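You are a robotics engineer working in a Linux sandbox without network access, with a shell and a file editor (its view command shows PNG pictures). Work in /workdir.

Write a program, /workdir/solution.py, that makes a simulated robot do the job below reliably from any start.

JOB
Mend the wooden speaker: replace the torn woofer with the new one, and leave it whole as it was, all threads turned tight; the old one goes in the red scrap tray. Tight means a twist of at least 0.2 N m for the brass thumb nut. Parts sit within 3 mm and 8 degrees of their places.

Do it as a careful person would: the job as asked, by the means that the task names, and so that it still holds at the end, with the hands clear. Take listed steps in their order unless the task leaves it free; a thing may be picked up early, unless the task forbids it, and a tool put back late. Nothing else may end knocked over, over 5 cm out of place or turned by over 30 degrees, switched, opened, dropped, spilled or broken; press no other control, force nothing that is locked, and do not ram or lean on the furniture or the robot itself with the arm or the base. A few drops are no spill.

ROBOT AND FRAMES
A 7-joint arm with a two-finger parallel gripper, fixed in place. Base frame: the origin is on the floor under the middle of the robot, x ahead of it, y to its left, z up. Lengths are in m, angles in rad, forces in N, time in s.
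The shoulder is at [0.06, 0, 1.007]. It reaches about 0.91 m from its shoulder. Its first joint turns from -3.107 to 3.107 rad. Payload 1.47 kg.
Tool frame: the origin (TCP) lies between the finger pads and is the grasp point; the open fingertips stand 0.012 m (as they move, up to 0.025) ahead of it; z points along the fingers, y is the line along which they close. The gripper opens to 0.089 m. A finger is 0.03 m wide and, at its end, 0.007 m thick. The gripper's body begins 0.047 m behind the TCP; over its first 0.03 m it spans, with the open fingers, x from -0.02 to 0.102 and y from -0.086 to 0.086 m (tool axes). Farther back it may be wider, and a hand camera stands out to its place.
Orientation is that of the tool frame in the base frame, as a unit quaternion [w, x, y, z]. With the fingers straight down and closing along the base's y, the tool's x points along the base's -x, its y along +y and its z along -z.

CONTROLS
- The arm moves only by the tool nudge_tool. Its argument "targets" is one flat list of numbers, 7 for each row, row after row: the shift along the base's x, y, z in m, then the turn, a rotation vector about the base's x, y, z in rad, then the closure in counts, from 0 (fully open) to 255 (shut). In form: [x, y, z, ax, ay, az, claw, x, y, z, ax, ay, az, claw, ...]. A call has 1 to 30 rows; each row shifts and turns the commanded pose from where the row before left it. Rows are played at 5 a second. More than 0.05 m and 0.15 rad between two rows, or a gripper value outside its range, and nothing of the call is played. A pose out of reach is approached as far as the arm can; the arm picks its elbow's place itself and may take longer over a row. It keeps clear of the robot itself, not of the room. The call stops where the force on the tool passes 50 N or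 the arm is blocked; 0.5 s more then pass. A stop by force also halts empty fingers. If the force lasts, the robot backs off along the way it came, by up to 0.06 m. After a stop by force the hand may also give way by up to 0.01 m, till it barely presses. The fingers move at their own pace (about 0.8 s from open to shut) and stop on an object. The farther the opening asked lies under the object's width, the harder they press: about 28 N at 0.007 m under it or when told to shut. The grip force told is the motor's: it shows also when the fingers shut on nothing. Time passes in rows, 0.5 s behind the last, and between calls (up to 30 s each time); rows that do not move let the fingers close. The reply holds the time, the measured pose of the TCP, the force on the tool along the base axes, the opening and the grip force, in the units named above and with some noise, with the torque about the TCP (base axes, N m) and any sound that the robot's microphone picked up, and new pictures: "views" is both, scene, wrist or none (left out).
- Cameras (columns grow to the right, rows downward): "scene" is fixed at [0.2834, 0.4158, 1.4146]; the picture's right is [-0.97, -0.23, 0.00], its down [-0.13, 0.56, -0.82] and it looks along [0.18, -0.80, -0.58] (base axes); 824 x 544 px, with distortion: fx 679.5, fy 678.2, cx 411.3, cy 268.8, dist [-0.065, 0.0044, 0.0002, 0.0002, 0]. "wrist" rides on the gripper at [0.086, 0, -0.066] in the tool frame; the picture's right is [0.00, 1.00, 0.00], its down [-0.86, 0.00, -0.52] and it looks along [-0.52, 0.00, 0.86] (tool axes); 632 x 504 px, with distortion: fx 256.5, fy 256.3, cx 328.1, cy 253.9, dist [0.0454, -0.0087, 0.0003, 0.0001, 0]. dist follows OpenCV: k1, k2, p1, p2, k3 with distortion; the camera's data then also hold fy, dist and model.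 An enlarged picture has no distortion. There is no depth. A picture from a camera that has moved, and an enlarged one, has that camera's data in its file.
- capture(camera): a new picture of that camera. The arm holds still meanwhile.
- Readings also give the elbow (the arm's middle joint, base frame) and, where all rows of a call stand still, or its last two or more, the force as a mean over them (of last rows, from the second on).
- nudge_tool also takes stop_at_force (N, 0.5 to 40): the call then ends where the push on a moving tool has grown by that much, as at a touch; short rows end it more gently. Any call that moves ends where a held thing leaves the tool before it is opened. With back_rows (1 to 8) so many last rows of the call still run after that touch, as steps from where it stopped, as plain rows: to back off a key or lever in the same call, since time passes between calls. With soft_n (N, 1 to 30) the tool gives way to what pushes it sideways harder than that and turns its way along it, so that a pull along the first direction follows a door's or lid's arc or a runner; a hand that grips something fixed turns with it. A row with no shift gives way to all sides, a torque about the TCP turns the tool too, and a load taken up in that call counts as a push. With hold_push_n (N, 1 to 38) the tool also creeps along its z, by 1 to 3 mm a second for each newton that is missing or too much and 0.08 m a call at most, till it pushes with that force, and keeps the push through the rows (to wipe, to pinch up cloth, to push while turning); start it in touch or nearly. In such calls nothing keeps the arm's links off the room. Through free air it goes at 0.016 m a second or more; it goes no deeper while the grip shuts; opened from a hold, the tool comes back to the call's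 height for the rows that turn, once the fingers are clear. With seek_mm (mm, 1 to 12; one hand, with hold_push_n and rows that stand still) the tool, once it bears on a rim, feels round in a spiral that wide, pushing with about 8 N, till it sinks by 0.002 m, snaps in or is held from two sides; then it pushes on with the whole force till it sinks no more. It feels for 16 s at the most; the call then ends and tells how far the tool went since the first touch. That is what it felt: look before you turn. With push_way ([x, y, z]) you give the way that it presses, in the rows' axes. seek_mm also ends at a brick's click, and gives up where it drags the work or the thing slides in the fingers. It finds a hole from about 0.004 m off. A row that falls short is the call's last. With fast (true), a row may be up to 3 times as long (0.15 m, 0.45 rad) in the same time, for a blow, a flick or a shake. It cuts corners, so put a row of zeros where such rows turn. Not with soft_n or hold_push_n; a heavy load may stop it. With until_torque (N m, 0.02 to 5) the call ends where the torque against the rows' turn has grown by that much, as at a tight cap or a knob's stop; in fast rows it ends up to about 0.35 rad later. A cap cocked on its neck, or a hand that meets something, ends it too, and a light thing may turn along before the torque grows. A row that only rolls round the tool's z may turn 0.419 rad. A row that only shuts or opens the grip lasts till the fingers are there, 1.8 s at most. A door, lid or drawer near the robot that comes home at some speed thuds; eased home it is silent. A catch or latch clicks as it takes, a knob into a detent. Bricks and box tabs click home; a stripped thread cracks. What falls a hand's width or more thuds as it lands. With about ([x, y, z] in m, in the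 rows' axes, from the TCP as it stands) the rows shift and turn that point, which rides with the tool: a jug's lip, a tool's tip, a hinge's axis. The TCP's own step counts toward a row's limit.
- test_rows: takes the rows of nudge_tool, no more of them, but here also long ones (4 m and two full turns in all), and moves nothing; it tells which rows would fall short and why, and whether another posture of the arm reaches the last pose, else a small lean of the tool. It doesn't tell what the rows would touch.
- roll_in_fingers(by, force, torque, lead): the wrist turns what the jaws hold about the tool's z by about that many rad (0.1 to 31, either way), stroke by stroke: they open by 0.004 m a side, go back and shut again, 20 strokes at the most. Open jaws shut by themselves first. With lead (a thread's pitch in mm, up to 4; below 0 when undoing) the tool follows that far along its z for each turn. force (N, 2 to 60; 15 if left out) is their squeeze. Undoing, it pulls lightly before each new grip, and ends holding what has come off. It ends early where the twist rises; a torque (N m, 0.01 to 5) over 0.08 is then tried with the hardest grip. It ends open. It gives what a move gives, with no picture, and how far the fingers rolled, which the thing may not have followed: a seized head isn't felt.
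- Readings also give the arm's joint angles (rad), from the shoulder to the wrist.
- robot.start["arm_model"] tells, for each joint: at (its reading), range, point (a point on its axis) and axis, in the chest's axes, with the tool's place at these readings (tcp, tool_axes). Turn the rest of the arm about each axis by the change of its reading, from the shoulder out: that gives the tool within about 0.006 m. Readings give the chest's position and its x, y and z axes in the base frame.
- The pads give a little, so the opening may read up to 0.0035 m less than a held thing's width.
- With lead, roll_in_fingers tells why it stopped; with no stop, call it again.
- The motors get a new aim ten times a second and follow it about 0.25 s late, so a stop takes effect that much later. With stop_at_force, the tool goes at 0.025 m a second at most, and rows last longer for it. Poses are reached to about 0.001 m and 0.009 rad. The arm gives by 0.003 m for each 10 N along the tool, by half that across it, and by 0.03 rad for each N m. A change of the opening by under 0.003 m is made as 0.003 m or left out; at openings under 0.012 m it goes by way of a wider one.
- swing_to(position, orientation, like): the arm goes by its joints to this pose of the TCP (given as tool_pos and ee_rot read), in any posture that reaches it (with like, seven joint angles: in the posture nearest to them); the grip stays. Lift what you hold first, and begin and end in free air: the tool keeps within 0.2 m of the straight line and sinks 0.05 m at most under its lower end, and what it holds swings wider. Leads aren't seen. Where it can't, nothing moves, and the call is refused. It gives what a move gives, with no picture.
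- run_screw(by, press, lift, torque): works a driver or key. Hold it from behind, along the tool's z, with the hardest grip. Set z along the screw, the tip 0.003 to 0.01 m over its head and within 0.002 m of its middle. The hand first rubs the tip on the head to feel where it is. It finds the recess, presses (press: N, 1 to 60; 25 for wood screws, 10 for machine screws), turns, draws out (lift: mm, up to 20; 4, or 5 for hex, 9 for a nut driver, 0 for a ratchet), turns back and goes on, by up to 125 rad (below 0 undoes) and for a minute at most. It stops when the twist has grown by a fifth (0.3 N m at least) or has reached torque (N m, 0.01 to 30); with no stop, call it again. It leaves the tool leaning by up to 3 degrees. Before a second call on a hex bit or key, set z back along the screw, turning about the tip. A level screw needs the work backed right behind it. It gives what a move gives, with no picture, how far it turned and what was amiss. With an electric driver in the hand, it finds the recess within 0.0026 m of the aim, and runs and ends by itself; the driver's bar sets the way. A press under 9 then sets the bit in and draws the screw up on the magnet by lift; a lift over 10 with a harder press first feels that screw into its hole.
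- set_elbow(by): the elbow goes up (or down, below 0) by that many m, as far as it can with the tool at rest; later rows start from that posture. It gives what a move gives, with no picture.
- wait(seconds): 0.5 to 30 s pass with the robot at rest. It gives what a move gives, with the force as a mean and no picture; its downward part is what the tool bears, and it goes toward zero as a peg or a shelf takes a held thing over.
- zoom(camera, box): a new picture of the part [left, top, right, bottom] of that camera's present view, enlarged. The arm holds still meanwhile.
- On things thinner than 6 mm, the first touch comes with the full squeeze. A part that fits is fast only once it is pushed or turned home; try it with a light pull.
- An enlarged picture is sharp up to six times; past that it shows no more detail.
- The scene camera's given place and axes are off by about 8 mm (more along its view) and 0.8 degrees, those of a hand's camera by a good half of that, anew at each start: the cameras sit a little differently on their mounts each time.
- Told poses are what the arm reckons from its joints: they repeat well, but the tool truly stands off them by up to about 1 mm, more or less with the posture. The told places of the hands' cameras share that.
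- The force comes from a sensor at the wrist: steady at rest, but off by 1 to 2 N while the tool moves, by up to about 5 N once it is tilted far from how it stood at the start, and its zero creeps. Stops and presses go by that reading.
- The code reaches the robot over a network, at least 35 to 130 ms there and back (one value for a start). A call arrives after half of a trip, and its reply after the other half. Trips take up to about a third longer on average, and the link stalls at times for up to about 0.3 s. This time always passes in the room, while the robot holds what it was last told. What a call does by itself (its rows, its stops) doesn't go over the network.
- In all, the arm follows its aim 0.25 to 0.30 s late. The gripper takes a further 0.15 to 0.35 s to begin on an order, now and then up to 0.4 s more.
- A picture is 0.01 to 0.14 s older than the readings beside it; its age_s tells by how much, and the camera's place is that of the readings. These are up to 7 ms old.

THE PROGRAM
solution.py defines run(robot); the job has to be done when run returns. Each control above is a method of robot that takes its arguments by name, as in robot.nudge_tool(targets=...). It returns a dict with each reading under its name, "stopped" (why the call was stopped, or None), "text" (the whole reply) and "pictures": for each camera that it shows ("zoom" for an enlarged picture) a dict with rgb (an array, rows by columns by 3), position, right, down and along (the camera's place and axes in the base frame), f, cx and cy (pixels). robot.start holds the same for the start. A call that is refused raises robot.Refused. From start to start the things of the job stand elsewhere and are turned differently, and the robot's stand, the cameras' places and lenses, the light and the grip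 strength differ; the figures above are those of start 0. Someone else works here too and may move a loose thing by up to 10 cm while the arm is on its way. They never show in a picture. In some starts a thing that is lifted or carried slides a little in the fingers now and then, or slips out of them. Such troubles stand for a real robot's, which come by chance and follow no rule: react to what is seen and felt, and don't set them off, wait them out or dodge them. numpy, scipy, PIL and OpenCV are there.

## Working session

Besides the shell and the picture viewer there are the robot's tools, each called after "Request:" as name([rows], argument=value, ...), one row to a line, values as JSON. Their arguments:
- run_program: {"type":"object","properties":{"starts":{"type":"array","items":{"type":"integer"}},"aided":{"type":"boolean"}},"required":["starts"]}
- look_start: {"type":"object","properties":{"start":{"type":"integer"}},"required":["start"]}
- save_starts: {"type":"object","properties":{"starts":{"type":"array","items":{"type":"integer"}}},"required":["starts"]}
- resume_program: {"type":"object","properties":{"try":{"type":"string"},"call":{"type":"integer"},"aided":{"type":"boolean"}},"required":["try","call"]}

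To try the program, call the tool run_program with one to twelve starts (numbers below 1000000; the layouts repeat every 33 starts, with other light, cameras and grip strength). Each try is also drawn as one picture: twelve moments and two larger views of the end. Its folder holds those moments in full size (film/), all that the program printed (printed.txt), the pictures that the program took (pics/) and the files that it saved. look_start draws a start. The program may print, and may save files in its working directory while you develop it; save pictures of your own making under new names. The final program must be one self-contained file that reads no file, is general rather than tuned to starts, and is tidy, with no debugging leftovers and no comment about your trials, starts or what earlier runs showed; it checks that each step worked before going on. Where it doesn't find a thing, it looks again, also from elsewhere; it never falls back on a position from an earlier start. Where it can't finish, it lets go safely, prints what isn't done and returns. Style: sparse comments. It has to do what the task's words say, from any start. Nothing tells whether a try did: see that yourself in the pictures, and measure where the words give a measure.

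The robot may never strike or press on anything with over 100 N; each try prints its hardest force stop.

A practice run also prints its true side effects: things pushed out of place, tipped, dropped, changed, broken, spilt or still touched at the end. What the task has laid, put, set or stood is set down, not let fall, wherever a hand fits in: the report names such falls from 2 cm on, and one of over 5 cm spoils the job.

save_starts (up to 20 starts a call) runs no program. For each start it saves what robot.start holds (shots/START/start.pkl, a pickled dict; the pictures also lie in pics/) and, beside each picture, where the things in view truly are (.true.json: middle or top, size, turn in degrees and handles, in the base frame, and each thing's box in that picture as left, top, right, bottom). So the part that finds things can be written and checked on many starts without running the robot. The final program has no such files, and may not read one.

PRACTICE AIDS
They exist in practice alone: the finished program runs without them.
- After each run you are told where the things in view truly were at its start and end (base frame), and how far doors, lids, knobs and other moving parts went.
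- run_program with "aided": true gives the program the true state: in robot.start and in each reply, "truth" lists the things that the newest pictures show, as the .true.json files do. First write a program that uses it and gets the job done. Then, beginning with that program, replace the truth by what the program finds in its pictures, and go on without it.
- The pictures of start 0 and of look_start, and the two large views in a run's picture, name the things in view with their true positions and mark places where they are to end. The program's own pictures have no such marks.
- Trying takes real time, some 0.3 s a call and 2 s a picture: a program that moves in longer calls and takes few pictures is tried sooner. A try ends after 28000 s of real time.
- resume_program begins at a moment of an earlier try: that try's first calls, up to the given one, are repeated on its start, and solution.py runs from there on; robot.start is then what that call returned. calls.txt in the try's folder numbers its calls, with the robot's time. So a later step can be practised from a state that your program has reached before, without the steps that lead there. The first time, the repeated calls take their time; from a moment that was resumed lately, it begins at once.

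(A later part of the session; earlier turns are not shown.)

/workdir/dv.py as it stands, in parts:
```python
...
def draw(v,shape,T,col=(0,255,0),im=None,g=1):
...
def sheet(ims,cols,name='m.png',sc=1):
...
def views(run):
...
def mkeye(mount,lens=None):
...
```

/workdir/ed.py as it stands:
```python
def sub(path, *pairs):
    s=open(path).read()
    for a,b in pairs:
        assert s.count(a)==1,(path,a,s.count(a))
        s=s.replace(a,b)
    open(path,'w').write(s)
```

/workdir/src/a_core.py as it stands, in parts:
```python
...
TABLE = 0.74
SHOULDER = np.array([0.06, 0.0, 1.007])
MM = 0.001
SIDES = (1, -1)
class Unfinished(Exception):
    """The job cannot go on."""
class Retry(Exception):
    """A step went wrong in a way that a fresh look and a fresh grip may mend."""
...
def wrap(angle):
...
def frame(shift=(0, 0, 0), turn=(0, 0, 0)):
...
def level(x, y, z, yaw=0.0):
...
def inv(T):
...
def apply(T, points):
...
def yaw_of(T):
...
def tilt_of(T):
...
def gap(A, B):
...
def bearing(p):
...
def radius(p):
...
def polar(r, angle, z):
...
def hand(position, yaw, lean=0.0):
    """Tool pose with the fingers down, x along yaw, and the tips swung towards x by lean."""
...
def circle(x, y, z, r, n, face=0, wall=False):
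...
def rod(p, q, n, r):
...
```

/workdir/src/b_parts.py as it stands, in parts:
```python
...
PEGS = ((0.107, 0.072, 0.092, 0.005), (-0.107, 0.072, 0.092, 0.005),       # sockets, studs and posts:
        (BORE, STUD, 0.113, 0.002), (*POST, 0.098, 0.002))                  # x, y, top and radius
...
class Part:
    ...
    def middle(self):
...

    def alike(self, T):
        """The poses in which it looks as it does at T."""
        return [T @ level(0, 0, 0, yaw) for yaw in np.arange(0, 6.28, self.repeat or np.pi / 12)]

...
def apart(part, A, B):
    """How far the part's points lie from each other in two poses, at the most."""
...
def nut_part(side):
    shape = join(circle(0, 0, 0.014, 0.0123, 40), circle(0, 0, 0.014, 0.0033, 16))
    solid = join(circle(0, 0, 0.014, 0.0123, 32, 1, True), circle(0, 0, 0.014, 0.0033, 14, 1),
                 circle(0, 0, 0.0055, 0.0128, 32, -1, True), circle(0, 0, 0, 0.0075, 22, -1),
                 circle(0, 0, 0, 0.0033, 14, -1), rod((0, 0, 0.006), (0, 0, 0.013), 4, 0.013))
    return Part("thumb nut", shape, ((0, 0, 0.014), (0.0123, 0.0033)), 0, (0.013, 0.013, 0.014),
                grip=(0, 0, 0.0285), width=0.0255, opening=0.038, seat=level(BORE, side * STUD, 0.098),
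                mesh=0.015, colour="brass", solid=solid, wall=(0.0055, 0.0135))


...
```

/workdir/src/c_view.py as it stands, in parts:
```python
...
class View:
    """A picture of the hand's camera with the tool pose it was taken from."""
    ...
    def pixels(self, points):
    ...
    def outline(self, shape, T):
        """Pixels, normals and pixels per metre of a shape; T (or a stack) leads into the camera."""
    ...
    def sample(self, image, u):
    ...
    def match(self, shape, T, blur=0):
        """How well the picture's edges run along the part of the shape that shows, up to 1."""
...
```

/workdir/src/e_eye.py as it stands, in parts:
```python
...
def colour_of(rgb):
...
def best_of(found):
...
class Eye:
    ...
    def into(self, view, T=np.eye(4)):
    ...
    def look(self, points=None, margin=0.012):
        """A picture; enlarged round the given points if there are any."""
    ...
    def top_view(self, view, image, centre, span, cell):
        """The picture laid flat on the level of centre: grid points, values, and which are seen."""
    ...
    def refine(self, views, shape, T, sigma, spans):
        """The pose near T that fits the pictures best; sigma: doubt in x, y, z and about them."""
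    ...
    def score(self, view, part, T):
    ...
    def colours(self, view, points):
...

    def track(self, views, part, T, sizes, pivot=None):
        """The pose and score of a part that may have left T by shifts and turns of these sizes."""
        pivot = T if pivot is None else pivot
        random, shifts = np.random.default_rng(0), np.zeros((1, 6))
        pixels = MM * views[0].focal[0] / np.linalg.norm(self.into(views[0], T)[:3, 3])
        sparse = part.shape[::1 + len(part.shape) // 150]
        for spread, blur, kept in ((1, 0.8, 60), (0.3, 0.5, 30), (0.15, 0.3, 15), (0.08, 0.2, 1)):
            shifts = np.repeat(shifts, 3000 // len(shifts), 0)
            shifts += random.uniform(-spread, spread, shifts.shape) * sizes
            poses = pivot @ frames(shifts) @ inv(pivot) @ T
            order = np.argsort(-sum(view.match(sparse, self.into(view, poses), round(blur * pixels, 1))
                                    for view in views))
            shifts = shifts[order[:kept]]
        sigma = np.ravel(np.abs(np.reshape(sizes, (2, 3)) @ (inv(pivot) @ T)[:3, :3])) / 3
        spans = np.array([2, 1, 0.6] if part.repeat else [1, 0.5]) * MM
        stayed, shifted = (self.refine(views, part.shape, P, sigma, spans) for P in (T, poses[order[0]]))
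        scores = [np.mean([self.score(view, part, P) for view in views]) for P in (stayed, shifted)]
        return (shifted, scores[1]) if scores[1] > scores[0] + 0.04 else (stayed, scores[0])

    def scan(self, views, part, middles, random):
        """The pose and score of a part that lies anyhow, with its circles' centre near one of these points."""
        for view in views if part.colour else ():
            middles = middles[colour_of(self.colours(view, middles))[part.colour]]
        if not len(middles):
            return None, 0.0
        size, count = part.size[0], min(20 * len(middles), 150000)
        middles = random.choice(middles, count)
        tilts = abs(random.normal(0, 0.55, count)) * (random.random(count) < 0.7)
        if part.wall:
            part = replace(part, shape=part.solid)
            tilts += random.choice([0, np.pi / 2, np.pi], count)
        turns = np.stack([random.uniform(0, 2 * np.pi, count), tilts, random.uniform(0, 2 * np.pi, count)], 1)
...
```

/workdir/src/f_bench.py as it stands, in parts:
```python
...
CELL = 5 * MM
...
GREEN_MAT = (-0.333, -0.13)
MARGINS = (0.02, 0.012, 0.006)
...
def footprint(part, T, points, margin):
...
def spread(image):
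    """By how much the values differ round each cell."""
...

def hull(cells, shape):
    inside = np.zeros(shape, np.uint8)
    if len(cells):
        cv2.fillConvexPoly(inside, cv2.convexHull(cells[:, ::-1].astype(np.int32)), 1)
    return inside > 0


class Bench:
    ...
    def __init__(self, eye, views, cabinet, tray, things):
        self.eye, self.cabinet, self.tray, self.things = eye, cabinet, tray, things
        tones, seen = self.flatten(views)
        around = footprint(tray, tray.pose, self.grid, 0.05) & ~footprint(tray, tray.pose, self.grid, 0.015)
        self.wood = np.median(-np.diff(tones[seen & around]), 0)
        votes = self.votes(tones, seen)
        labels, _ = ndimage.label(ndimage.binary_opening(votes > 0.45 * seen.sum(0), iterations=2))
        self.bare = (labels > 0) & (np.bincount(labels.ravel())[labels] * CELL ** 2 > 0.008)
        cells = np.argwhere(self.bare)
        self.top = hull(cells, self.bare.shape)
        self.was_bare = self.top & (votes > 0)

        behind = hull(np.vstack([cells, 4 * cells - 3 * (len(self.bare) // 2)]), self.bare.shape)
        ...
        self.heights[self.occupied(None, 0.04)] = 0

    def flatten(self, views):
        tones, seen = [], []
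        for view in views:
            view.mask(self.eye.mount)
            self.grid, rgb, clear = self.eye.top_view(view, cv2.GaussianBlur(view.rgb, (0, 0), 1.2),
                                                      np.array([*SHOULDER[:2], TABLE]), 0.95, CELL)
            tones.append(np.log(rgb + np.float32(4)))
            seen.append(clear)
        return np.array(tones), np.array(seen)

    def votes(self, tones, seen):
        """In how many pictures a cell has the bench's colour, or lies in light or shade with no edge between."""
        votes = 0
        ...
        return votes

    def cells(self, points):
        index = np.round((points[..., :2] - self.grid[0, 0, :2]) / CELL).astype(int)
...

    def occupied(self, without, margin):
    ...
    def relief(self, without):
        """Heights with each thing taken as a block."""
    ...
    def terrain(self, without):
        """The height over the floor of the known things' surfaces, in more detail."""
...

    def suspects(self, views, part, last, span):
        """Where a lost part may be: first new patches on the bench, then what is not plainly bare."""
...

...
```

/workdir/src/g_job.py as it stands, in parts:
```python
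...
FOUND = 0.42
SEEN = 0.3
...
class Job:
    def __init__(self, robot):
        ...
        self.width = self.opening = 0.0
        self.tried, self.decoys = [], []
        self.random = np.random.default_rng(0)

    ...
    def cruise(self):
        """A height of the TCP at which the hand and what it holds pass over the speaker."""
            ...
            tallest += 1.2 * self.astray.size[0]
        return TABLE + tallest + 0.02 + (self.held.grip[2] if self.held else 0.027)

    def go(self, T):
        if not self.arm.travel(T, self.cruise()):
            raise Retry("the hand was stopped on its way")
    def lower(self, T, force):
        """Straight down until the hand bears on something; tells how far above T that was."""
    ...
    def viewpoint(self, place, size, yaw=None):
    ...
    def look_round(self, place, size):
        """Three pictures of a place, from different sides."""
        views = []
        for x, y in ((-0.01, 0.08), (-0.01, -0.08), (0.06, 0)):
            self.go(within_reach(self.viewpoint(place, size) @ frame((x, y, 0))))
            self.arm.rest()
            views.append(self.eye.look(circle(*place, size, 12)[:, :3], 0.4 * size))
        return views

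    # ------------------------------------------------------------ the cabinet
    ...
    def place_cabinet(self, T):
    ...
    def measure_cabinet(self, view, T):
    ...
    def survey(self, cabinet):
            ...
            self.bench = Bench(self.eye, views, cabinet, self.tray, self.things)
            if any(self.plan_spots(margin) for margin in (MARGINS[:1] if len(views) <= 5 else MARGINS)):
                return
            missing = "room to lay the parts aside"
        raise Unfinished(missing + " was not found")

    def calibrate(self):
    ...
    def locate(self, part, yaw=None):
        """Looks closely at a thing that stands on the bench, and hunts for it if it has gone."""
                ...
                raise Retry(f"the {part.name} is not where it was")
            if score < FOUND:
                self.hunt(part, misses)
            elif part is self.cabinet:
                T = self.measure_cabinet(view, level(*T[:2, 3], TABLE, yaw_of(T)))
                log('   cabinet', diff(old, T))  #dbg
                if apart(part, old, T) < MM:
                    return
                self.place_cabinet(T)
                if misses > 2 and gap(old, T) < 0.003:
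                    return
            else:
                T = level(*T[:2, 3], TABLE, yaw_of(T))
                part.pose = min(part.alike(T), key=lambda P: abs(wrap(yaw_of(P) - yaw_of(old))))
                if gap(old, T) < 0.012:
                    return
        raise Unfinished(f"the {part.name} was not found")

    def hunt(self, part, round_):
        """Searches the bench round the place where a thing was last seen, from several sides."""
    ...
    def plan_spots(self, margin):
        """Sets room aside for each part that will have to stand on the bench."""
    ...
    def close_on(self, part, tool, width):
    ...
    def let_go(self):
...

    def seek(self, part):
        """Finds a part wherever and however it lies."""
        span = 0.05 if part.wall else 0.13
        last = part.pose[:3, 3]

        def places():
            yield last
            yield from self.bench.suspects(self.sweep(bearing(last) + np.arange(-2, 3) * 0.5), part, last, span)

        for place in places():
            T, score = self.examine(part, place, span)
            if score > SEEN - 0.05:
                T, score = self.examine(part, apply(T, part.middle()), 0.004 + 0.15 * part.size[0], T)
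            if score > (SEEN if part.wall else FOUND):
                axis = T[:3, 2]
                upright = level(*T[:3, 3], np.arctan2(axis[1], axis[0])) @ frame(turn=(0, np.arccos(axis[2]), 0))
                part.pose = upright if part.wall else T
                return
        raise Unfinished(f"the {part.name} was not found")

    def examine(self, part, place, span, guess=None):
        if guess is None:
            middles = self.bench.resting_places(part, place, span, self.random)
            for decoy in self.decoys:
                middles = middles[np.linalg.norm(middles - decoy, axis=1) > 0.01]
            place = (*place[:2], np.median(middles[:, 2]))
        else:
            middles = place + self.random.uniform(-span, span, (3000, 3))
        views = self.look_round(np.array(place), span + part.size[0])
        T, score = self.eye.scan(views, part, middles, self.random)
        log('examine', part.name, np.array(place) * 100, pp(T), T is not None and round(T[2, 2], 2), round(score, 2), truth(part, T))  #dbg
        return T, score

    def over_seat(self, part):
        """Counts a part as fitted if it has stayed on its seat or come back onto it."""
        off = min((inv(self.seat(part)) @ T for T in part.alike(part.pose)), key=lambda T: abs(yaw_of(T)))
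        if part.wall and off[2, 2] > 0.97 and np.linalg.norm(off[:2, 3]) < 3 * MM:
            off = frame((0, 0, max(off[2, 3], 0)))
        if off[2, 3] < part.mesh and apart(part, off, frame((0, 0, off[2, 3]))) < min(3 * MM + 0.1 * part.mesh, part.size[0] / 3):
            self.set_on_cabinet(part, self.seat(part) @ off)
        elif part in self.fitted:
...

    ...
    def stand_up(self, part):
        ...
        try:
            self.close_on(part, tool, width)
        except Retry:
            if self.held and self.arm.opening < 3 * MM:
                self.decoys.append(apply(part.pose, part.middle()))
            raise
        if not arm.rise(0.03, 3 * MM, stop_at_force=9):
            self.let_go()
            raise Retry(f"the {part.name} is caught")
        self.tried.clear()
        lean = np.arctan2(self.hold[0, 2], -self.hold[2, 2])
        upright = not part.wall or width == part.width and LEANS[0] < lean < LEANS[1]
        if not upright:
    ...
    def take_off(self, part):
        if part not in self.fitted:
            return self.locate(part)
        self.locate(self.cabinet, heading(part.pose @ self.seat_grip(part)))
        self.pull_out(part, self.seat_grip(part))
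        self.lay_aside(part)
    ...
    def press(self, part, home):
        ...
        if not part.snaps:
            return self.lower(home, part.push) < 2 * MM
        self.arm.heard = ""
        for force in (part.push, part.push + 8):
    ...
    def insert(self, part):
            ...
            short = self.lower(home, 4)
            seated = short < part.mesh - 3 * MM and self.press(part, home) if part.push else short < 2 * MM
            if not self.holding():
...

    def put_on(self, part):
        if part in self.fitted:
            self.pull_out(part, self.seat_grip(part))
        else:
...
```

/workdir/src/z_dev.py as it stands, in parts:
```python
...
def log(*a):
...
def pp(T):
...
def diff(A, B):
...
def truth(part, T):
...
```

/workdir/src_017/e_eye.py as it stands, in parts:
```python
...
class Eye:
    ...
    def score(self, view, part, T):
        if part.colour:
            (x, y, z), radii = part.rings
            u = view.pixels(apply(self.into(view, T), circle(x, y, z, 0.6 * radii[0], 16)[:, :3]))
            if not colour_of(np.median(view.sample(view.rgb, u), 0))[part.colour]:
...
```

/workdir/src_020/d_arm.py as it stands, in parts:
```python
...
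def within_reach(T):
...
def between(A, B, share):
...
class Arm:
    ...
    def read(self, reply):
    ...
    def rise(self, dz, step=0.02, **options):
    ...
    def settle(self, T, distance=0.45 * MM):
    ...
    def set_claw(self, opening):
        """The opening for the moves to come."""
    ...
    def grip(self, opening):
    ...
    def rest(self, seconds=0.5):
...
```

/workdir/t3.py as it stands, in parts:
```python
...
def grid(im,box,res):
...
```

```bash
cd /workdir && cat show.py; python - <<'EOF'
from dv import *
V=views('022_start38')
ims=[v.rgb for v in V if 186<=v.P['call']<=203 or 268<=v.P['call']<=276]
print([v.P['call'] for v in V if 186<=v.P['call']<=203 or 268<=v.P['call']<=276],[i.shape for i in ims])
sheet(ims,3,sc=.8)
EOF
```

```text
from dv import *
import sys
V=views(sys.argv[1]); want=[int(a) for a in sys.argv[3:]]
ims=[]
for c in want:
    v=min(V,key=lambda v:abs(v.P['call']-c)); im=v.rgb.copy(); cv2.putText(im,str(v.P['call']),(5,25),0,.8,(0,255,0),2); ims.append(im)
    print(v.P['call'],[(x['name'],x.get('centre'),x.get('tilt')) for x in v.P['truth'] or [] if x['name'] in('clamp ring','brass thumb nut','woofer')])
sheet(ims,int(sys.argv[2]))
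[188, 191, 194, 197, 200, 203, 270, 273, 276] [(504, 632, 3), (504, 632, 3), (504, 632, 3), (504, 632, 3), (504, 632, 3), (504, 632, 3), (504, 632, 3), (504, 632, 3), (504, 632, 3)]
```

View /workdir/m.png

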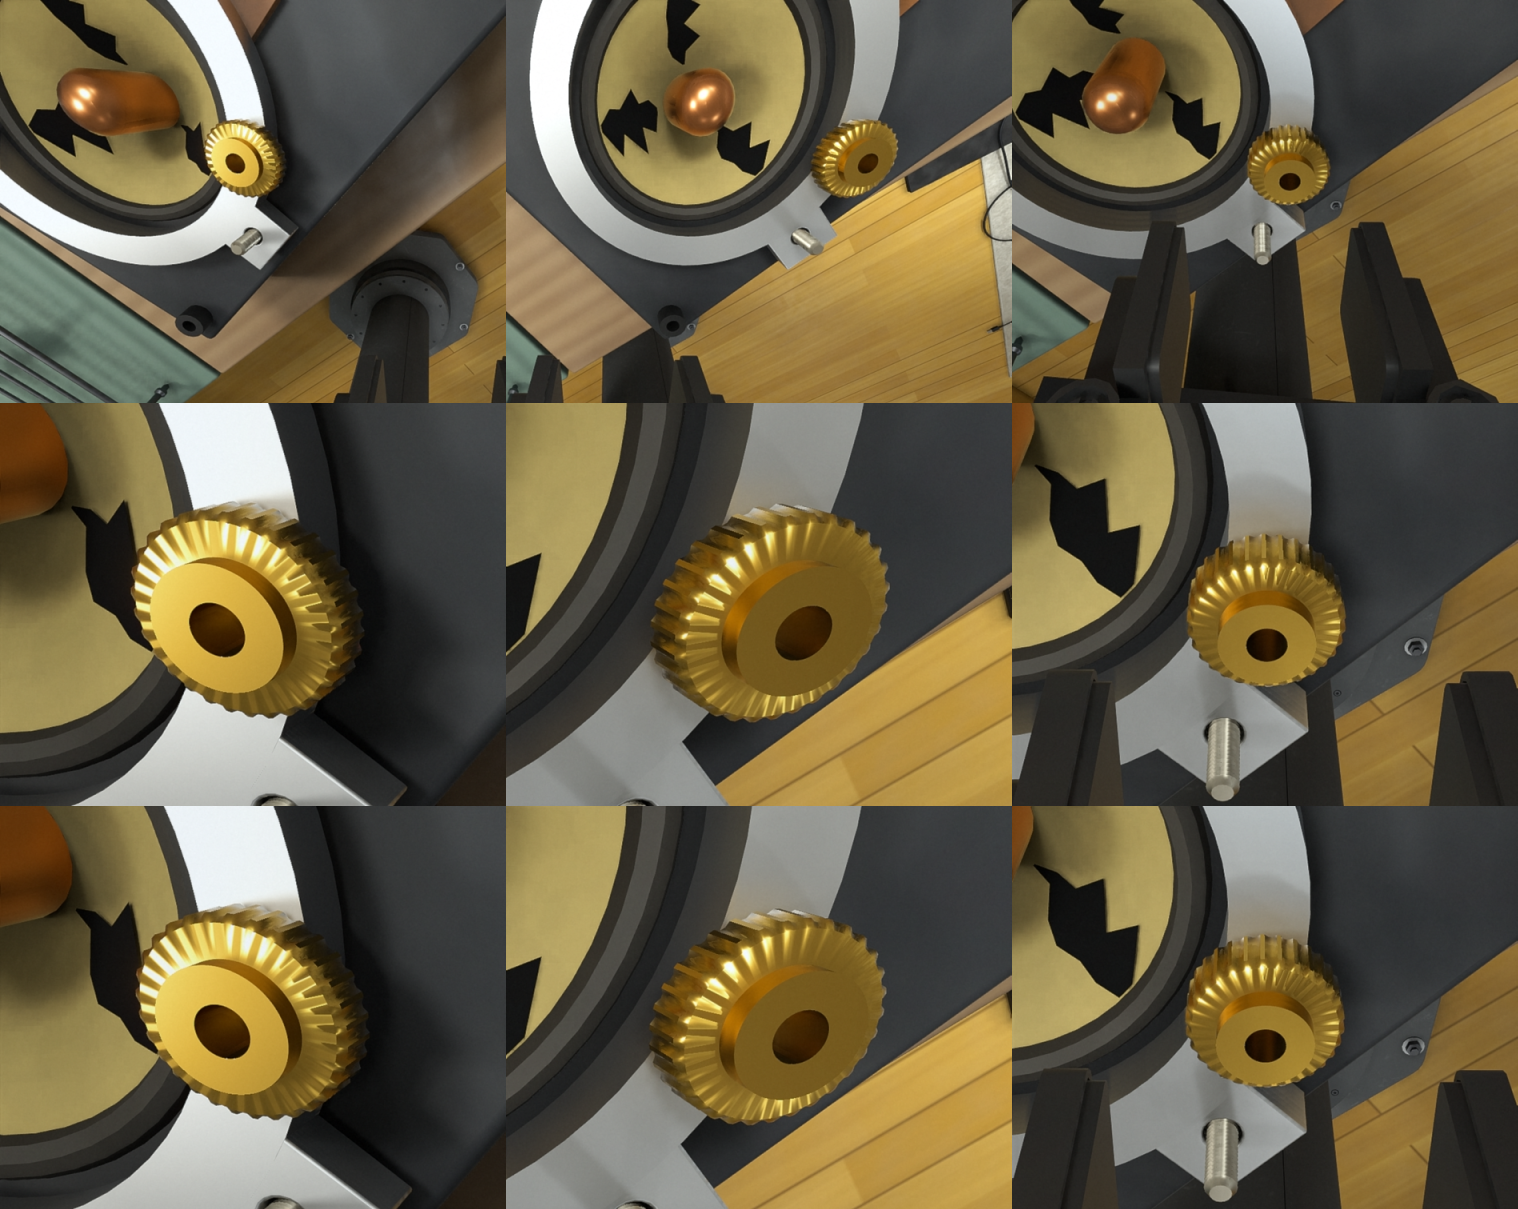

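```bash
cd /workdir && cat > t24.py <<'EOF'
from dv import *
V=views('022_start38')
vs=[v for v in V if 195<=v.P['call']<=203]; wide=[v for v in V if 186<=v.P['call']<=194]
eye=mkeye(vs[0].P['mount']); nut=nut_part(1)
sh={'collar':circle(0,0,0,.0075,40),'hole':circle(0,0,0,.0033,20)}
T=frame((.5343,.0542,.852),(np.pi,0,0))
T=eye.refine(vs,sh['hole'],T,[2*MM]*3+[1e-6]*3,np.array([2,1,.5,.3])*MM); print(T[:3,3])
for r in np.arange(.006,.0095,.00025): print(round(r*1000,2),[round(float(v.match(circle(0,0,0,r,40),eye.into(v,T))),2) for v in vs])
ims=[]
for v in vs+wide:
    im=draw(v,nut.solid,eye.into(v,T)); u=v.outline(nut.solid,eye.into(v,T))[0]; c=u.mean(0).astype(int); h=int(np.ptp(u,axis=0).max()*.65)
    ims.append(cv2.resize(np.pad(im,((200,200),(200,200),(0,0)))[c[1]-h+200:c[1]+h+200,c[0]-h+200:c[0]+h+200],(400,400)))
sheet(ims,3)
EOF
python t24.py
```

```text
[0.5341 0.0546 0.8519]
6.0 [-0.0, -0.04, 0.0]
6.25 [-0.0, 0.02, -0.03]
6.5 [-0.01, -0.0, 0.01]
6.75 [-0.0, 0.01, 0.01]
7.0 [-0.01, 0.03, 0.01]
7.25 [-0.03, -0.01, -0.0]
7.5 [-0.0, 0.09, -0.0]
7.75 [0.04, 0.32, 0.09]
8.0 [0.61, 0.18, 0.61]
8.25 [0.11, 0.16, 0.21]
8.5 [-0.1, -0.03, 0.01]
8.75 [-0.14, -0.12, -0.03]
9.0 [-0.07, -0.08, -0.02]
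9.25 [-0.05, 0.01, -0.02]
```

View /workdir/m.png

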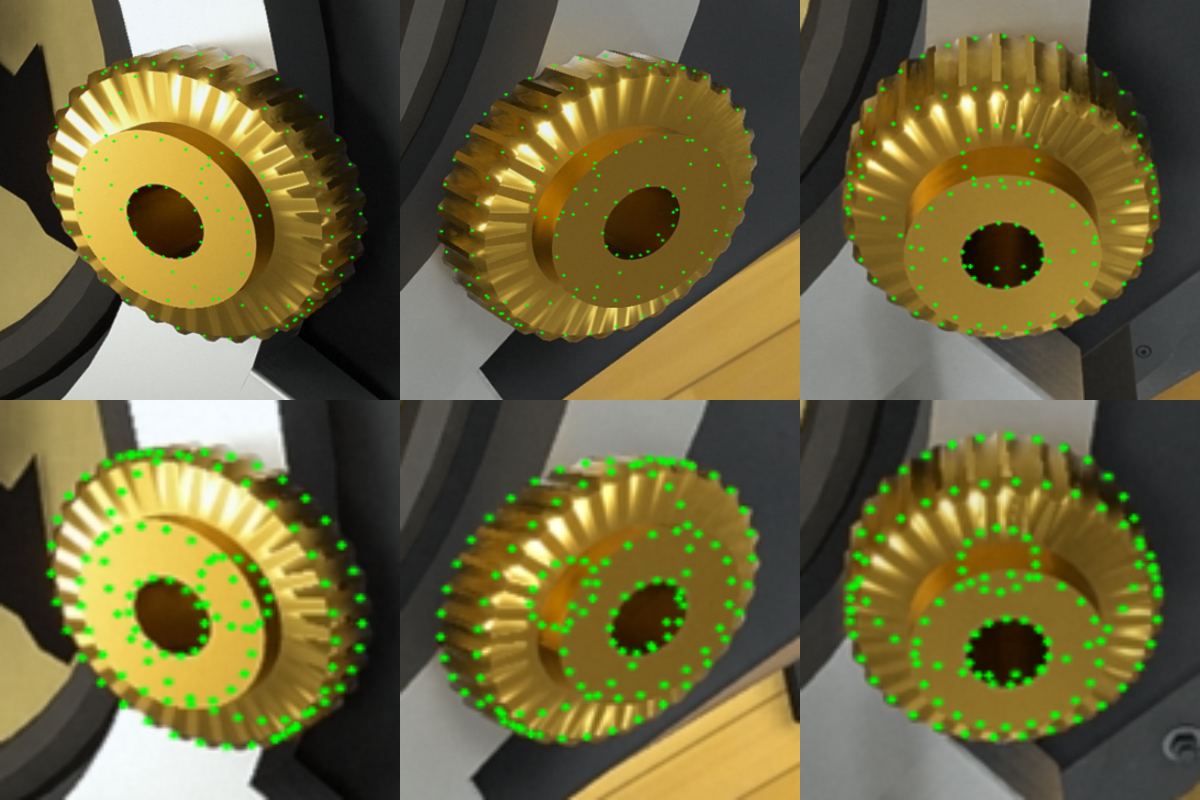

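```bash
cd /workdir && grep -n -v 'settled\|stroke' runs/022_start38/log.txt | sed -n '/step 11/,$p' | grep -v 'examine\|   cabinet' | sed 's/ T\[[^]]*\]//; s/  */ /g' | cut -c1-200 | head -40
```

```text
233: 649 1247 == step 11 put_on thumb nut
234: 653 1258 locate thumb nut (0.3952 0.1311 0.7398 y0.0 t0.0) 0.08 [13.87 -19.32 -0.22 mm | 0.0 0.0 45.0 deg] true-est [140.76 -77.14 98.22] yaw -140.0 tilt 180
235: 653 1258 RETRY the thumb nut is not where it was w0.0369 F[-0.4 0. 0. ] j7 -2.25 
236: 656 1264 locate cabinet (0.5724 0.0902 0.7396 y-39.1 t0.0) 0.7 [-0.62 0.39 -0.44 mm | -0.0 0.0 -0.3 deg] true-est [-0.39 -1.25 -0.06] yaw 0.1 tilt 0
238: 659 1267 locate cabinet (0.5725 0.0901 0.7397 y-39.1 t0.0) 0.7 [0.39 0.21 -0.33 mm | -0.0 0.0 -0.4 deg] true-est [-0.48 -1.06 -0.17] yaw 0.1 tilt 0
247: 736 1399 off course [26.51 2.21 20.14 mm | 0.3 -4.2 -0.8 deg] [ 0.52 -2.02 -0.71 3.16 -0.68 1.48 -0.05]
248: 738 1400 RETRY the hand was stopped on its way w0.0369 F[-0.1 0. -0.7] j7 -0.01 
249: 742 1406 locate cabinet (0.5727 0.0901 0.7398 y-39.1 t0.0) 0.71 [0.55 0.43 -0.17 mm | -0.0 0.0 -0.4 deg] true-est [-0.75 -1.13 -0.33] yaw 0.1 tilt 0
252: 755 1429 off course [24.76 -2.09 21.00 mm | -0.1 -5.1 -0.1 deg] [ 2.81 1.53 -2.95 3.16 0.56 1.16 -0.84]
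253: 757 1430 RETRY the hand was stopped on its way w0.0369 F[ 0. 0.3 -0.8] j7 -0.81 
254: 761 1435 locate cabinet (0.5726 0.0902 0.7400 y-39.1 t0.0) 0.71 [0.39 0.37 0.00 mm | -0.0 0.0 -0.5 deg] true-est [-0.58 -1.18 -0.5 ] yaw 0.1 tilt 0
257: 774 1458 off course [23.17 -2.45 20.52 mm | 0.3 -5.0 -0.2 deg] [ 2.81 1.52 -2.97 3.16 0.55 1.14 -0.83]
258: 776 1459 RETRY the hand was stopped on its way w0.0369 F[-0.5 0.4 -0.3] j7 -0.80 
259: 780 1464 locate cabinet (0.5728 0.0902 0.7396 y-39.2 t0.0) 0.72 [0.53 0.49 -0.41 mm | -0.0 0.0 -0.5 deg] true-est [-0.77 -1.2 -0.09] yaw 0.2 tilt 0
269: 874 1646 off course [27.30 2.92 20.92 mm | 0.3 -4.1 -0.4 deg] [ 0.53 -2.02 -0.72 3.16 -0.7 1.48 -0.03]
270: 876 1648 RETRY the hand was stopped on its way w0.0369 F[-0.2 0.2 -0.5] j7 0.01 
271: 880 1653 locate cabinet (0.5727 0.0901 0.7397 y-39.1 t0.0) 0.71 [0.55 0.43 -0.26 mm | -0.0 0.0 -0.5 deg] true-est [-0.75 -1.14 -0.24] yaw 0.1 tilt 0
274: 902 1687 off course [-8.71 94.97 -7.64 mm | -8.2 0.3 9.5 deg] [ 3.06 0.84 -2.49 2.54 0.92 0.72 -0.67]
281: 965 1808 off course [22.36 2.18 16.33 mm | 0.1 -4.6 -0.1 deg] [ 0.48 -2.02 -0.67 3.16 -0.63 1.49 -0.07]
282: 967 1810 RETRY the hand was stopped on its way w0.0369 F[-0.5 0.3 -0.3] j7 -0.04 
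283: 971 1815 locate cabinet (0.5726 0.0902 0.7397 y-39.2 t0.0) 0.71 [0.44 0.37 -0.34 mm | -0.0 0.0 -0.5 deg] true-est [-0.62 -1.16 -0.16] yaw 0.2 tilt 0
292:1048 1950 off course [23.87 1.61 19.42 mm | -0.0 -5.0 0.2 deg] [ 0.52 -2.01 -0.69 3.16 -0.67 1.49 -0.03]
293:1050 1951 RETRY the hand was stopped on its way w0.0369 F[-0.7 0.1 0.1] j7 0.00 
294:1054 1957 locate cabinet (0.5730 0.0899 0.7395 y-39.1 t0.0) 0.72 [0.87 0.37 -0.46 mm | -0.0 0.0 -0.4 deg] true-est [-0.96 -0.89 -0.04] yaw 0.1 tilt 0
303:1131 2101 off course [23.99 1.91 19.75 mm | 0.1 -5.1 0.2 deg] [ 0.52 -2.01 -0.69 3.16 -0.67 1.48 -0.03]
304:1133 2102 RETRY the hand was stopped on its way w0.0369 F[-0.8 0. 0. ] j7 0.00 
305:1133 2102 Traceback (most recent call last):
306: File "solution.py", line 1773, in run
307: (job.attempt(step, *parts) if hasattr(job, 'attempt') else step(*parts))
308: ~~~~~~~~~~~^^^^^^^^^^^^^^
309: File "solution.py", line 1015, in attempt
310: raise Unfinished("one step went wrong time after time")
311:<run_path>.Unfinished: one step went wrong time after time
312:
```

View /workdir/runs/022_start36/film.png

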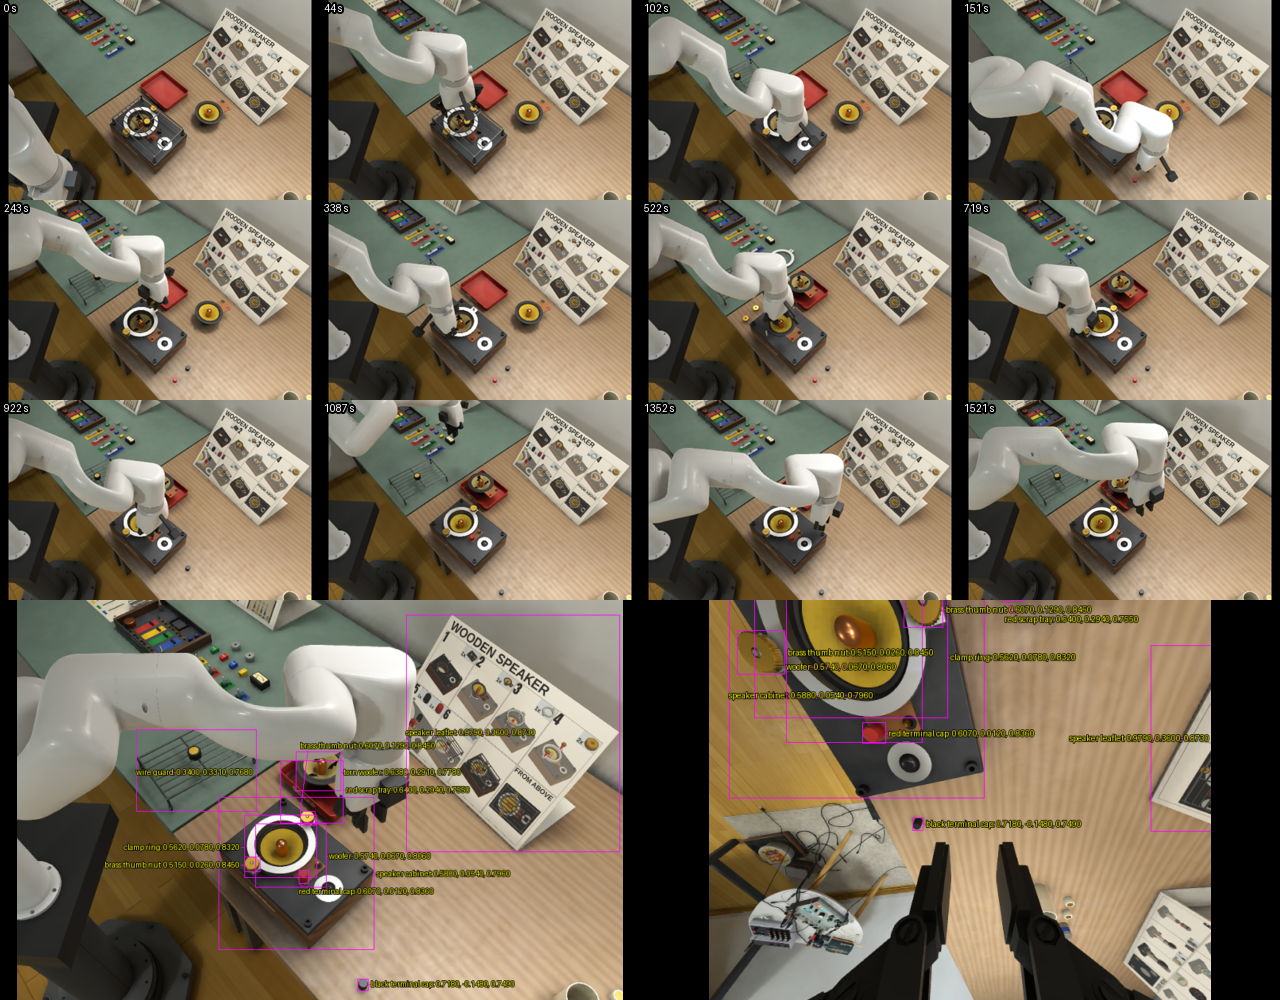

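```bash
cd /workdir && cat dd.py t22.py; python - <<'EOF'
from ed import sub
sub('src/b_parts.py',
("""                 circle(0, 0, 0.0055, 0.0128, 32, -1, True), circle(0, 0, 0, 0.0075, 22, -1),
                 circle(0, 0, 0, 0.0033, 14, -1), rod((0, 0, 0.006), (0, 0, 0.013), 4, 0.013))""",
"""                 circle(0, 0, 0.006, 0.0127, 24, -1, True), circle(0, 0, 0, 0.008, 26, -1),
                 circle(0, 0, 0, 0.0033, 14, -1), rod((0, 0, 0.006), (0, 0, 0.013), 4, 0.013))"""),
("wall=(0.0055, 0.0135)","wall=(0.006, 0.0135)"))
EOF
cat > t24.py <<'EOF'
from dv import *
V=views('022_start38')
vs=[v for v in V if 195<=v.P['call']<=203]
eye=mkeye(vs[0].P['mount']); nut=nut_part(1); nut=replace(nut,shape=nut.solid)
T=frame((.5341,.0546,.8519),(np.pi,0,0))
def small(v,k):
    P=dict(v.P); P['rgb']=cv2.resize(P['rgb'],None,fx=k,fy=k,interpolation=cv2.INTER_AREA); P['f']*=k; P['fy']=P.get('fy',v.P['f'])*k; P['cx']=(P['cx']+.5)*k-.5; P['cy']=(P['cy']+.5)*k-.5
    return View(P,P['tool'],P['opening'],P['mount'])
for k in (1,.5,.375,.25,.125):
    W=[small(v,k) for v in vs]
    P,s=eye.track(W,nut,T,np.array([1,1,1,1/.013,1/.013,0])*.0012)
    print(k,round(W[0].focal[0]/np.linalg.norm(eye.into(W[0],T)[:3,3])/1000,1),'px/mm',round(s,2),np.round(np.degrees(tilt_of(P)),1),(P[:3,3]-T[:3,3])*1000,[round(eye.score(v,nut,P),2) for v in W])
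EOF
python t24.py
```

```text
from dv import *
def drops(starts=(3,4,5,6,7,9,11,22)):
    for s in starts:
        V={v.P['call']:v for v in views(f'021_start{s}')}
        with open(f'runs/021_start{s}/drops.pkl','rb') as f:
            while True:
                try: d=pickle.load(f)
                except EOFError: break
                d['s']=s; d['views']=[V[c] for c in d['calls']]; d['V']=V; yield d
from dd import *
import sys
mk={'red cap':lambda:cap_part('red',-1),'black cap':lambda:cap_part('black',1),'thumb nut':lambda:nut_part(1),'clamp ring':ring_part,'wire guard':guard_part,'torn woofer':lambda:woofer_part('torn woofer'),'new woofer':lambda:woofer_part('new woofer')}
rng=np.random.default_rng(1); ims=[]
for d in drops([int(a) for a in sys.argv[2:]] or (3,4,5,6,7,9,11,22)):
    if not any(k in d['name'] for k in sys.argv[1].split(',')): continue
    p=mk[d['name']](); V=d['views'][1::2] if p.wall else d['views'][::2]; e=mkeye(V[0].P['mount']); c=np.array(d['truth']['centre'])
    span=.035 if p.wall else .12; N=120000
    off=rng.uniform(-.5,.5,2)*span
    lo,hi=((.07,.115) if c[2]>.8 else (.005,.02)) if p.wall else (-.03,.15)
    M=np.hstack([c[:2]+off+rng.uniform(-span,span,(N,2)),TABLE+np.maximum(rng.uniform(lo,hi,(N,1)),0 if p.wall else p.middle()[2])])
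    t0=time.time(); T,sc=e.scan(V,p,M,rng)
    if T is None: print(d['s'],d['name'],'none'); continue
    cc=apply(T,(0.0165 if 'woofer' in p.name else 0,0,p.size[2]/2))
    print(d['s'],d['name'],'sc %.2f err %.1f tilt %.0f/%d  %.0fs'%(sc,np.linalg.norm(cc-c)*1000,np.degrees(np.arccos(min(1,T[2,2]))),d['truth']['tilt'],time.time()-t0),flush=True)
    ims.append(draw(V[0],p.solid if p.wall else p.shape,e.into(V[0],T)))
1 8.2 px/mm 0.28 0.5 [ 0.0014 -0.1091  0.07  ] [0.38, 0.15, 0.31]
0.5 4.1 px/mm 0.35 0.3 [-0.0008 -0.1242  0.0518] [0.4, 0.27, 0.37]
0.375 3.1 px/mm 0.39 0.3 [-0.0045 -0.143   0.0667] [0.44, 0.32, 0.43]
0.25 2.1 px/mm 0.48 0.8 [-0.0198 -0.1385  0.1597] [0.51, 0.39, 0.53]
0.125 1.0 px/mm 0.51 0.3 [-0.1107 -0.1634  0.3921] [0.54, 0.46, 0.53]
```

```bash
cd /workdir && grep -h "^ *[0-9]* *[0-9]* lower \(4\|5\|6\) " runs/02[02]_start*/log.txt | awk '{print $4, $0}' | sed 's/^\([0-9]\) .*lower [0-9] \[\([^]]*\)\] w\([0-9.]*\).*/\1 \3 \2/' | awk '{print $1,$2,$5}' | sort | awk '{k=$1" "substr($2,1,5); a[k]=a[k]" "$3} END{for(k in a) print k":"a[k]}' | sort
python - <<'EOF'
from ed import sub
import re
sub('src/b_parts.py',
("""    def alike(self, T):""","""    def has_knob(self):
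        return abs(self.grip[0]) < self.width

    def alike(self, T):"""))
sub('src/e_eye.py',
("""    def track(self, views""","""    def changes(self, old, new, part):
        \"\"\"Where a picture has the part's colour and differs from an earlier one from the same place.\"\"\"
        lens = np.array([[new.focal[0], 0, new.centre[0]], [0, new.focal[1], new.centre[1]], [0, 0, 1]])
        step = self.into(new, old.tool @ self.mount)
        warp = lens @ (step[:3, :3] + np.outer(step[:3, 3], (0, 0, 1 / 0.3))) @ inv(lens)
        before = cv2.warpPerspective(old.tone, warp, new.size.tolist(), borderMode=cv2.BORDER_REPLICATE)
        before *= np.median((new.tone + 0.01) / (before + 0.01), (0, 1))
        square = np.ones((3, 3), np.uint8)
        excess = np.maximum(cv2.erode(before, square) - new.tone, new.tone - cv2.dilate(before, square))
        return (excess.max(2) > 0.05) & colour_of(new.rgb).get(part.colour, True)

    def track(self, views"""),
("""        for view in views if part.colour else ():
            middles = middles[colour_of(self.colours(view, middles))[part.colour]]
""","""        if part.colour:
            middles = middles[np.all([colour_of(self.colours(view, middles))[part.colour] for view in views], 0)]
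"""))
s=open('src/f_bench.py').read()
a=s.index('    def suspects(')
s=s[:a]+'''    def hidden(self, points, tool):
        """Which points lie behind the cabinet for the camera."""
        camera, cabinet = (tool @ self.eye.mount)[:3, 3], self.cabinet
        share = (TABLE + 0.08 - points[..., 2:]) / (camera[2] - points[..., 2:])
        behind = [footprint(cabinet, cabinet.pose, points + k * share * (camera - points), 0) for k in (0.5, 1)]
        return (share[..., 0] > 0) & (behind[0] | behind[1])

    def chances(self, part, comparisons):
        """For each cell, how likely it is that a lost part lies there, going by what has changed in pictures."""
        points = np.dstack([self.grid[..., :2], self.terrain(part) + part.size[2] / 2])
        hits, looks = 0.15, 0.5
        for old, poses, new in comparisons:
            u = new.pixels(apply(self.eye.into(new), points))
            seen = (new.sample(new.clear & old.clear, u) > 0) & ~self.hidden(points, new.tool)
            for thing, then in zip(self.things, poses):
                if thing is not part and np.linalg.norm((then - thing.pose)[:3, 3]) > 5 * MM:
                    for T in (then, thing.pose):
                        seen &= ~footprint(thing, T, self.grid, 0.005 + 0.6 * thing.size[2])
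            changed = new.sample(cv2.blur(np.float32(self.eye.changes(old, new, part)), (3, 3)), u) * seen
            patches = ndimage.maximum_filter(ndimage.uniform_filter(changed, round(2 * part.size[1] / CELL)), 3)
            hits, looks = hits + np.minimum(1, 2.5 * patches) * seen, looks + seen
        return hits / looks * (self.top | self.occupied(part, 0)) * (radius(self.grid) < 0.97)

    def taken(self, part, points):
        """Which points lie in round things of the part's size, that must not be taken for it."""
        twins = [apply(self.cabinet.pose, (x, side * y, z - 0.006)) for x, y, z, _ in PEGS[:2] for side in SIDES]
        twins += [apply(other.pose, (0, 0, other.size[2] - 0.008)) for other in self.things
                  if other is not part and other.has_knob() and (part.wall or other.size == part.size)]
        reach = 0.9 * part.size[0] + 0.003
        return np.any([np.linalg.norm(points - twin, axis=-1) < reach for twin in twins[4 * (not part.wall):]], 0)

    def resting_places(self, part, place, span, random):
        """Random points round a place at which a part's middle could be."""
        points = random.uniform((-span, -span, 0.003), (span, span, 0.16), (600000, 3)) + (*place[:2], TABLE)
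        if part.wall:
            points = points[points[:, 2] < TABLE + self.relief(part)[self.cells(points)] + 0.02]
        else:
            points[::4, 2] = TABLE + part.middle()[2]
        points = points[points[:, 2] > self.terrain(part)[self.cells(points)] - 0.016]
        return points[~self.taken(part, points)]
'''
s=s.replace('''        twins = [apply(self.cabinet.pose, (x, side * y, z - 0.006)) for x, y, z, _ in PEGS[:2] for side in SIDES]
        twins += [apply(other.pose, (0, 0, other.size[2] - 0.008)) for other in self.things
                  if other is not part and other.has_knob() and (part.wall or other.size == part.size)]
        reach = 0.9 * part.size[0] + 0.003
        return np.any([np.linalg.norm(points - twin, axis=-1) < reach for twin in twins[4 * (not part.wall):]], 0)
''','''        twins = [apply(other.pose, (0, 0, other.size[2] - 0.008)) for other in self.things
                 if other is not part and other.has_knob() and (part.wall or other.size == part.size)]
        if part.wall:
            twins += [apply(self.cabinet.pose, (x, side * y, z - 0.006)) for x, y, z, _ in PEGS[:2] for side in SIDES]
        return sum((np.linalg.norm(points - twin, axis=-1) < 0.9 * part.size[0] + 0.003 for twin in twins),
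                   np.zeros(points.shape[:-1])) > 0
''')
s=s.replace('''        tones, seen = self.flatten(views)
        around =''','''        tones, seen = [], []
        for view in views:
            self.grid, rgb, clear = eye.top_view(view, cv2.GaussianBlur(view.rgb, (0, 0), 1.2),
                                                 np.array([*SHOULDER[:2], TABLE]), 0.95, CELL)
            tones.append(np.log(rgb + np.float32(4)))
            seen.append(clear)
        tones, seen = np.array(tones), np.array(seen)
        around =''')
a=s.index('    def flatten('); b=s.index('    def votes(')
s=s[:a]+s[b:]
s=s.replace('''        self.wood = np.median(-np.diff(tones[seen & around]), 0)
        votes = self.votes(tones, seen)
''','''        wood = np.median(-np.diff(tones[seen & around]), 0)
        votes = sum(looks_bare(tone, clear, wood) * 1 for tone, clear in zip(tones, seen))
''').replace("        self.was_bare = self.top & (votes > 0)\n","")
a=s.index('    def votes('); b=s.index('    def cells(')
s=s[:a]+s[b:]
s=s.replace('''def hull(''','''def looks_bare(tone, clear, wood):
    """The cells that have the bench's colour, or lie in light or shade with no edge between."""
    hue = -np.diff(tone)
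    off = np.minimum(*[np.linalg.norm(hue - known, axis=2) for known in (wood, wood + GREEN_MAT)])
    plain = clear & (off < 0.07) & (tone.max(2) < np.log(250))
    smooth = ndimage.binary_opening(clear & (off < 0.25) & (spread(tone) < 0.17) & (spread(hue) < 0.07), iterations=2)
    return plain | ndimage.binary_propagation(ndimage.binary_erosion(plain & smooth, iterations=3), mask=smooth)


def hull(''')
open('src/f_bench.py','w').write(s)

s=open('src/g_job.py').read()
a=s.index('    def seek('); b=s.index('    def over_seat(')
s=s[:a]+'''    def seek(self, part):
        """Finds a part wherever and however it lies: at its last place, else where pictures have changed."""
        bench, last = self.bench, apply(part.pose, part.middle())
        span = 0.04 if part.wall else 0.13
        found = [self.examine(part, last, span)]
        if found[0][1] < FOUND:
            chances = bench.chances(part, [(view, poses, self.revisit(view))
                                           for view, poses in self.memories[:5] + self.memories[5:][-2:]])
            merit = chances / (0.25 + np.linalg.norm((bench.grid - last)[..., :2], axis=2))
            keepmap(chances)  #dbg
            for _ in range(24):
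                rated = [(T, score + 0.2 * chances[bench.cells(apply(T, part.middle()))] - 0.03)
                         for T, score in found if T is not None]
                if best_of(rated)[1] > FOUND:
                    break
                place = bench.grid.reshape(-1, 3)[np.argmax(merit)]
                log('   try', place * 100, round(chances.ravel()[np.argmax(merit)], 2))  #dbg
                merit[abs(bench.grid - place).max(2) < 0.7 * span] = 0
                found.append(self.examine(part, place, span))
            found = rated
        T, score = best_of(found)
        log('sought', round(score, 2))  #dbg
        if score < SEEN:
            raise Unfinished(f"the {part.name} was not found")
        axis = T[:3, 2]
        unspun = level(*T[:3, 3], np.arctan2(axis[1], axis[0])) @ frame(turn=(0, np.arccos(min(axis[2], 1)), 0))
        part.pose = unspun if part.wall else T

    def examine(self, part, place, span):
        """The best pose for a part round a place, and its score in a second set of pictures."""
        middles = self.bench.resting_places(part, place, span, self.random)
        place = np.array([*place[:2], np.median(middles[np.argsort(gap_to(middles, place))[:2000], 2])])
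        for _ in range(2):
            views = self.look_round(place, max(span, 0.04) + part.size[0])
            T, score = self.eye.scan(views, part, middles, self.random)
            log('examine', part.name, np.array(place) * 100, pp(T), T is not None and round(T[2, 2], 2), round(score, 2), truth(part, T))  #dbg
            if score < 0.2 or self.bench.taken(part, apply(T, part.middle())):
                return None, 0.0
            place, span = apply(T, part.middle()), 0.004 + 0.15 * part.size[0]
            middles = place + self.random.uniform(-span, span, (3000, 3))
        return T, score - 0.08 * sum(np.linalg.norm(place - decoy) < 0.012 for decoy in self.decoys)

'''+s[b:]
s=s.replace("np.median(middles[np.argsort(gap_to(middles, place))[:2000], 2])])","self.bench.terrain(part)[self.bench.cells(place)] + part.middle()[2]])")
open('src/g_job.py','w').write(s)
sub('src/g_job.py',
("""        self.tried, self.decoys = [], []
""","""        self.memories, self.tried, self.decoys = [], [], []
"""),
("""            return T
        return within_reach(hand(polar(radius(place) - 0.12""","""            return T
        if radius(place) < 0.5:
            return hand(polar(max(radius(place), 0.33), bearing(place), self.cruise()), bearing(place))
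        return within_reach(hand(polar(radius(place) - 0.12"""),
("""        views = []
        for x, y in ((-0.01, 0.08), (-0.01, -0.08), (0.06, 0)):
            self.go(within_reach(self.viewpoint(place, size) @ frame((x, y, 0))))
            self.arm.rest()
            views.append(self.eye.look(circle(*place, size, 12)[:, :3], 0.4 * size))
        return views
""","""        tools = [within_reach(self.viewpoint(place, size, bearing(place) + turn) @ frame((x, y, 0)))
                 for turn in (0, 1.4, -1.4, 2.5, -2.5) for x, y in ((-0.01, 0.08), (-0.01, -0.08), (0.06, 0), (0, 0))]
        views = []
        for T in sorted(tools, key=lambda T: bool(self.bench.hidden(place, T))):
            far = all(gap(T @ self.eye.mount, view.tool @ self.eye.mount) > 0.05 for view in views)
            if len(views) < 3 and far and radius(T[:3, 3]) > 0.31:
                self.go(T)
                self.arm.rest()
                views.append(self.eye.look(circle(*place, size, 12)[:, :3], 0.4 * size))
        return views

    def remember(self, view):
        \"\"\"Keeps a picture, and where things stood in it, to compare with later.\"\"\"
        self.memories.append((view, [thing.pose for thing in self.things]))

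    def revisit(self, view):
        self.arm.set_claw(view.opening)
        self.go(view.tool)
        self.arm.settle(view.tool, MM)
        return self.eye.look()
"""),
("""            if any(self.plan_spots(margin) for margin in (MARGINS[:1] if len(views) <= 5 else MARGINS)):
                return
""","""            if any(self.plan_spots(margin) for margin in (MARGINS[:1] if len(views) <= 5 else MARGINS)):
                for view in views:
                    self.remember(view)
                return
"""),
("""            if score < FOUND:
                self.hunt(part, misses)
            elif part is self.cabinet:
                T = self.measure_cabinet(view, level(*T[:2, 3], TABLE, yaw_of(T)))
                log('   cabinet', diff(old, T))  #dbg
                if apart(part, old, T) < MM:
                    return
                self.place_cabinet(T)
                if misses > 2 and gap(old, T) < 0.003:
                    return
            else:
                T = level(*T[:2, 3], TABLE, yaw_of(T))
                part.pose = min(part.alike(T), key=lambda P: abs(wrap(yaw_of(P) - yaw_of(old))))
                if gap(old, T) < 0.012:
                    return
        raise Unfinished(f"the {part.name} was not found")
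""","""            if score < FOUND:
                self.hunt(part, misses)
                continue
            T = level(*T[:2, 3], TABLE, yaw_of(T))
            if part is self.cabinet:
                T = self.measure_cabinet(view, T)
                log('   cabinet', diff(old, T))  #dbg
                if apart(part, old, T) > MM:
                    self.place_cabinet(T)
            else:
                part.pose = min(part.alike(T), key=lambda P: abs(wrap(yaw_of(P) - yaw_of(old))))
            if gap(old, T) < (3 * MM if part is self.cabinet else 0.012):
                return self.astray or self.remember(self.eye.look())
        raise Unfinished(f"the {part.name} was not found")
"""),
("""        try:
            self.close_on(part, tool, width)
        except Retry:
            if self.held and self.arm.opening < 3 * MM:
                self.decoys.append(apply(part.pose, part.middle()))
            raise
        if not arm.rise(0.03, 3 * MM, stop_at_force=9):
            self.let_go()
            raise Retry(f"the {part.name} is caught")
        self.tried.clear()
""","""        self.decoys.append(apply(part.pose, part.middle()))
        self.close_on(part, tool, width)
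        if not arm.rise(0.03, 3 * MM, stop_at_force=9):
            self.let_go()
            raise Retry(f"the {part.name} is caught")
        self.tried, self.decoys = [], []
"""),
("""        self.locate(part)
        if not footprint(tray""","""        self.locate(part)
        self.locate(tray)
        if not footprint(tray"""),
("""            return self.lower(home, part.push) < 2 * MM
""","""            return -3 * MM < self.lower(home, part.push) < 2 * MM
"""),
("""if part.push else short < 2 * MM""","""if part.push else abs(short) < 2.5 * MM"""),
("""    def put_on(self, part):
        if part in self.fitted:""","""    def put_on(self, part):
        self.locate(self.cabinet)
        if part in self.fitted:"""),
)
EOF
```

```text
4 0.015: -0.09 0.39 0.08 0.18 0.26 1.2 1.3 1.3 1.4 0.24 0.33 0.61 1.4
4 0.016: 1.4 1.5 1.6 10.8 12.4 12.4 9.9 1.2 1.4
4 0.022: -0. -0.01 0.04 0.11 -0.05 -0.08 0.45
4 0.025: -0.3 -0.5 -0.5 -0.2 -0.4 8.5 8.7 -0.1 -0.2 -0.5 -0.3
4 0.026: -0.3 -0.4 -0.5 -0.5 7.7 8.2
4 0.029: 1.36 1.41 1.44 1.56 1.97
5 0.015: -0.09 0.29 0.08 0.08 0.26 0.24 0.43
6 0.022: -0.01 -0.1 0.01 0.14 -0.05 -0.08 0.45
```

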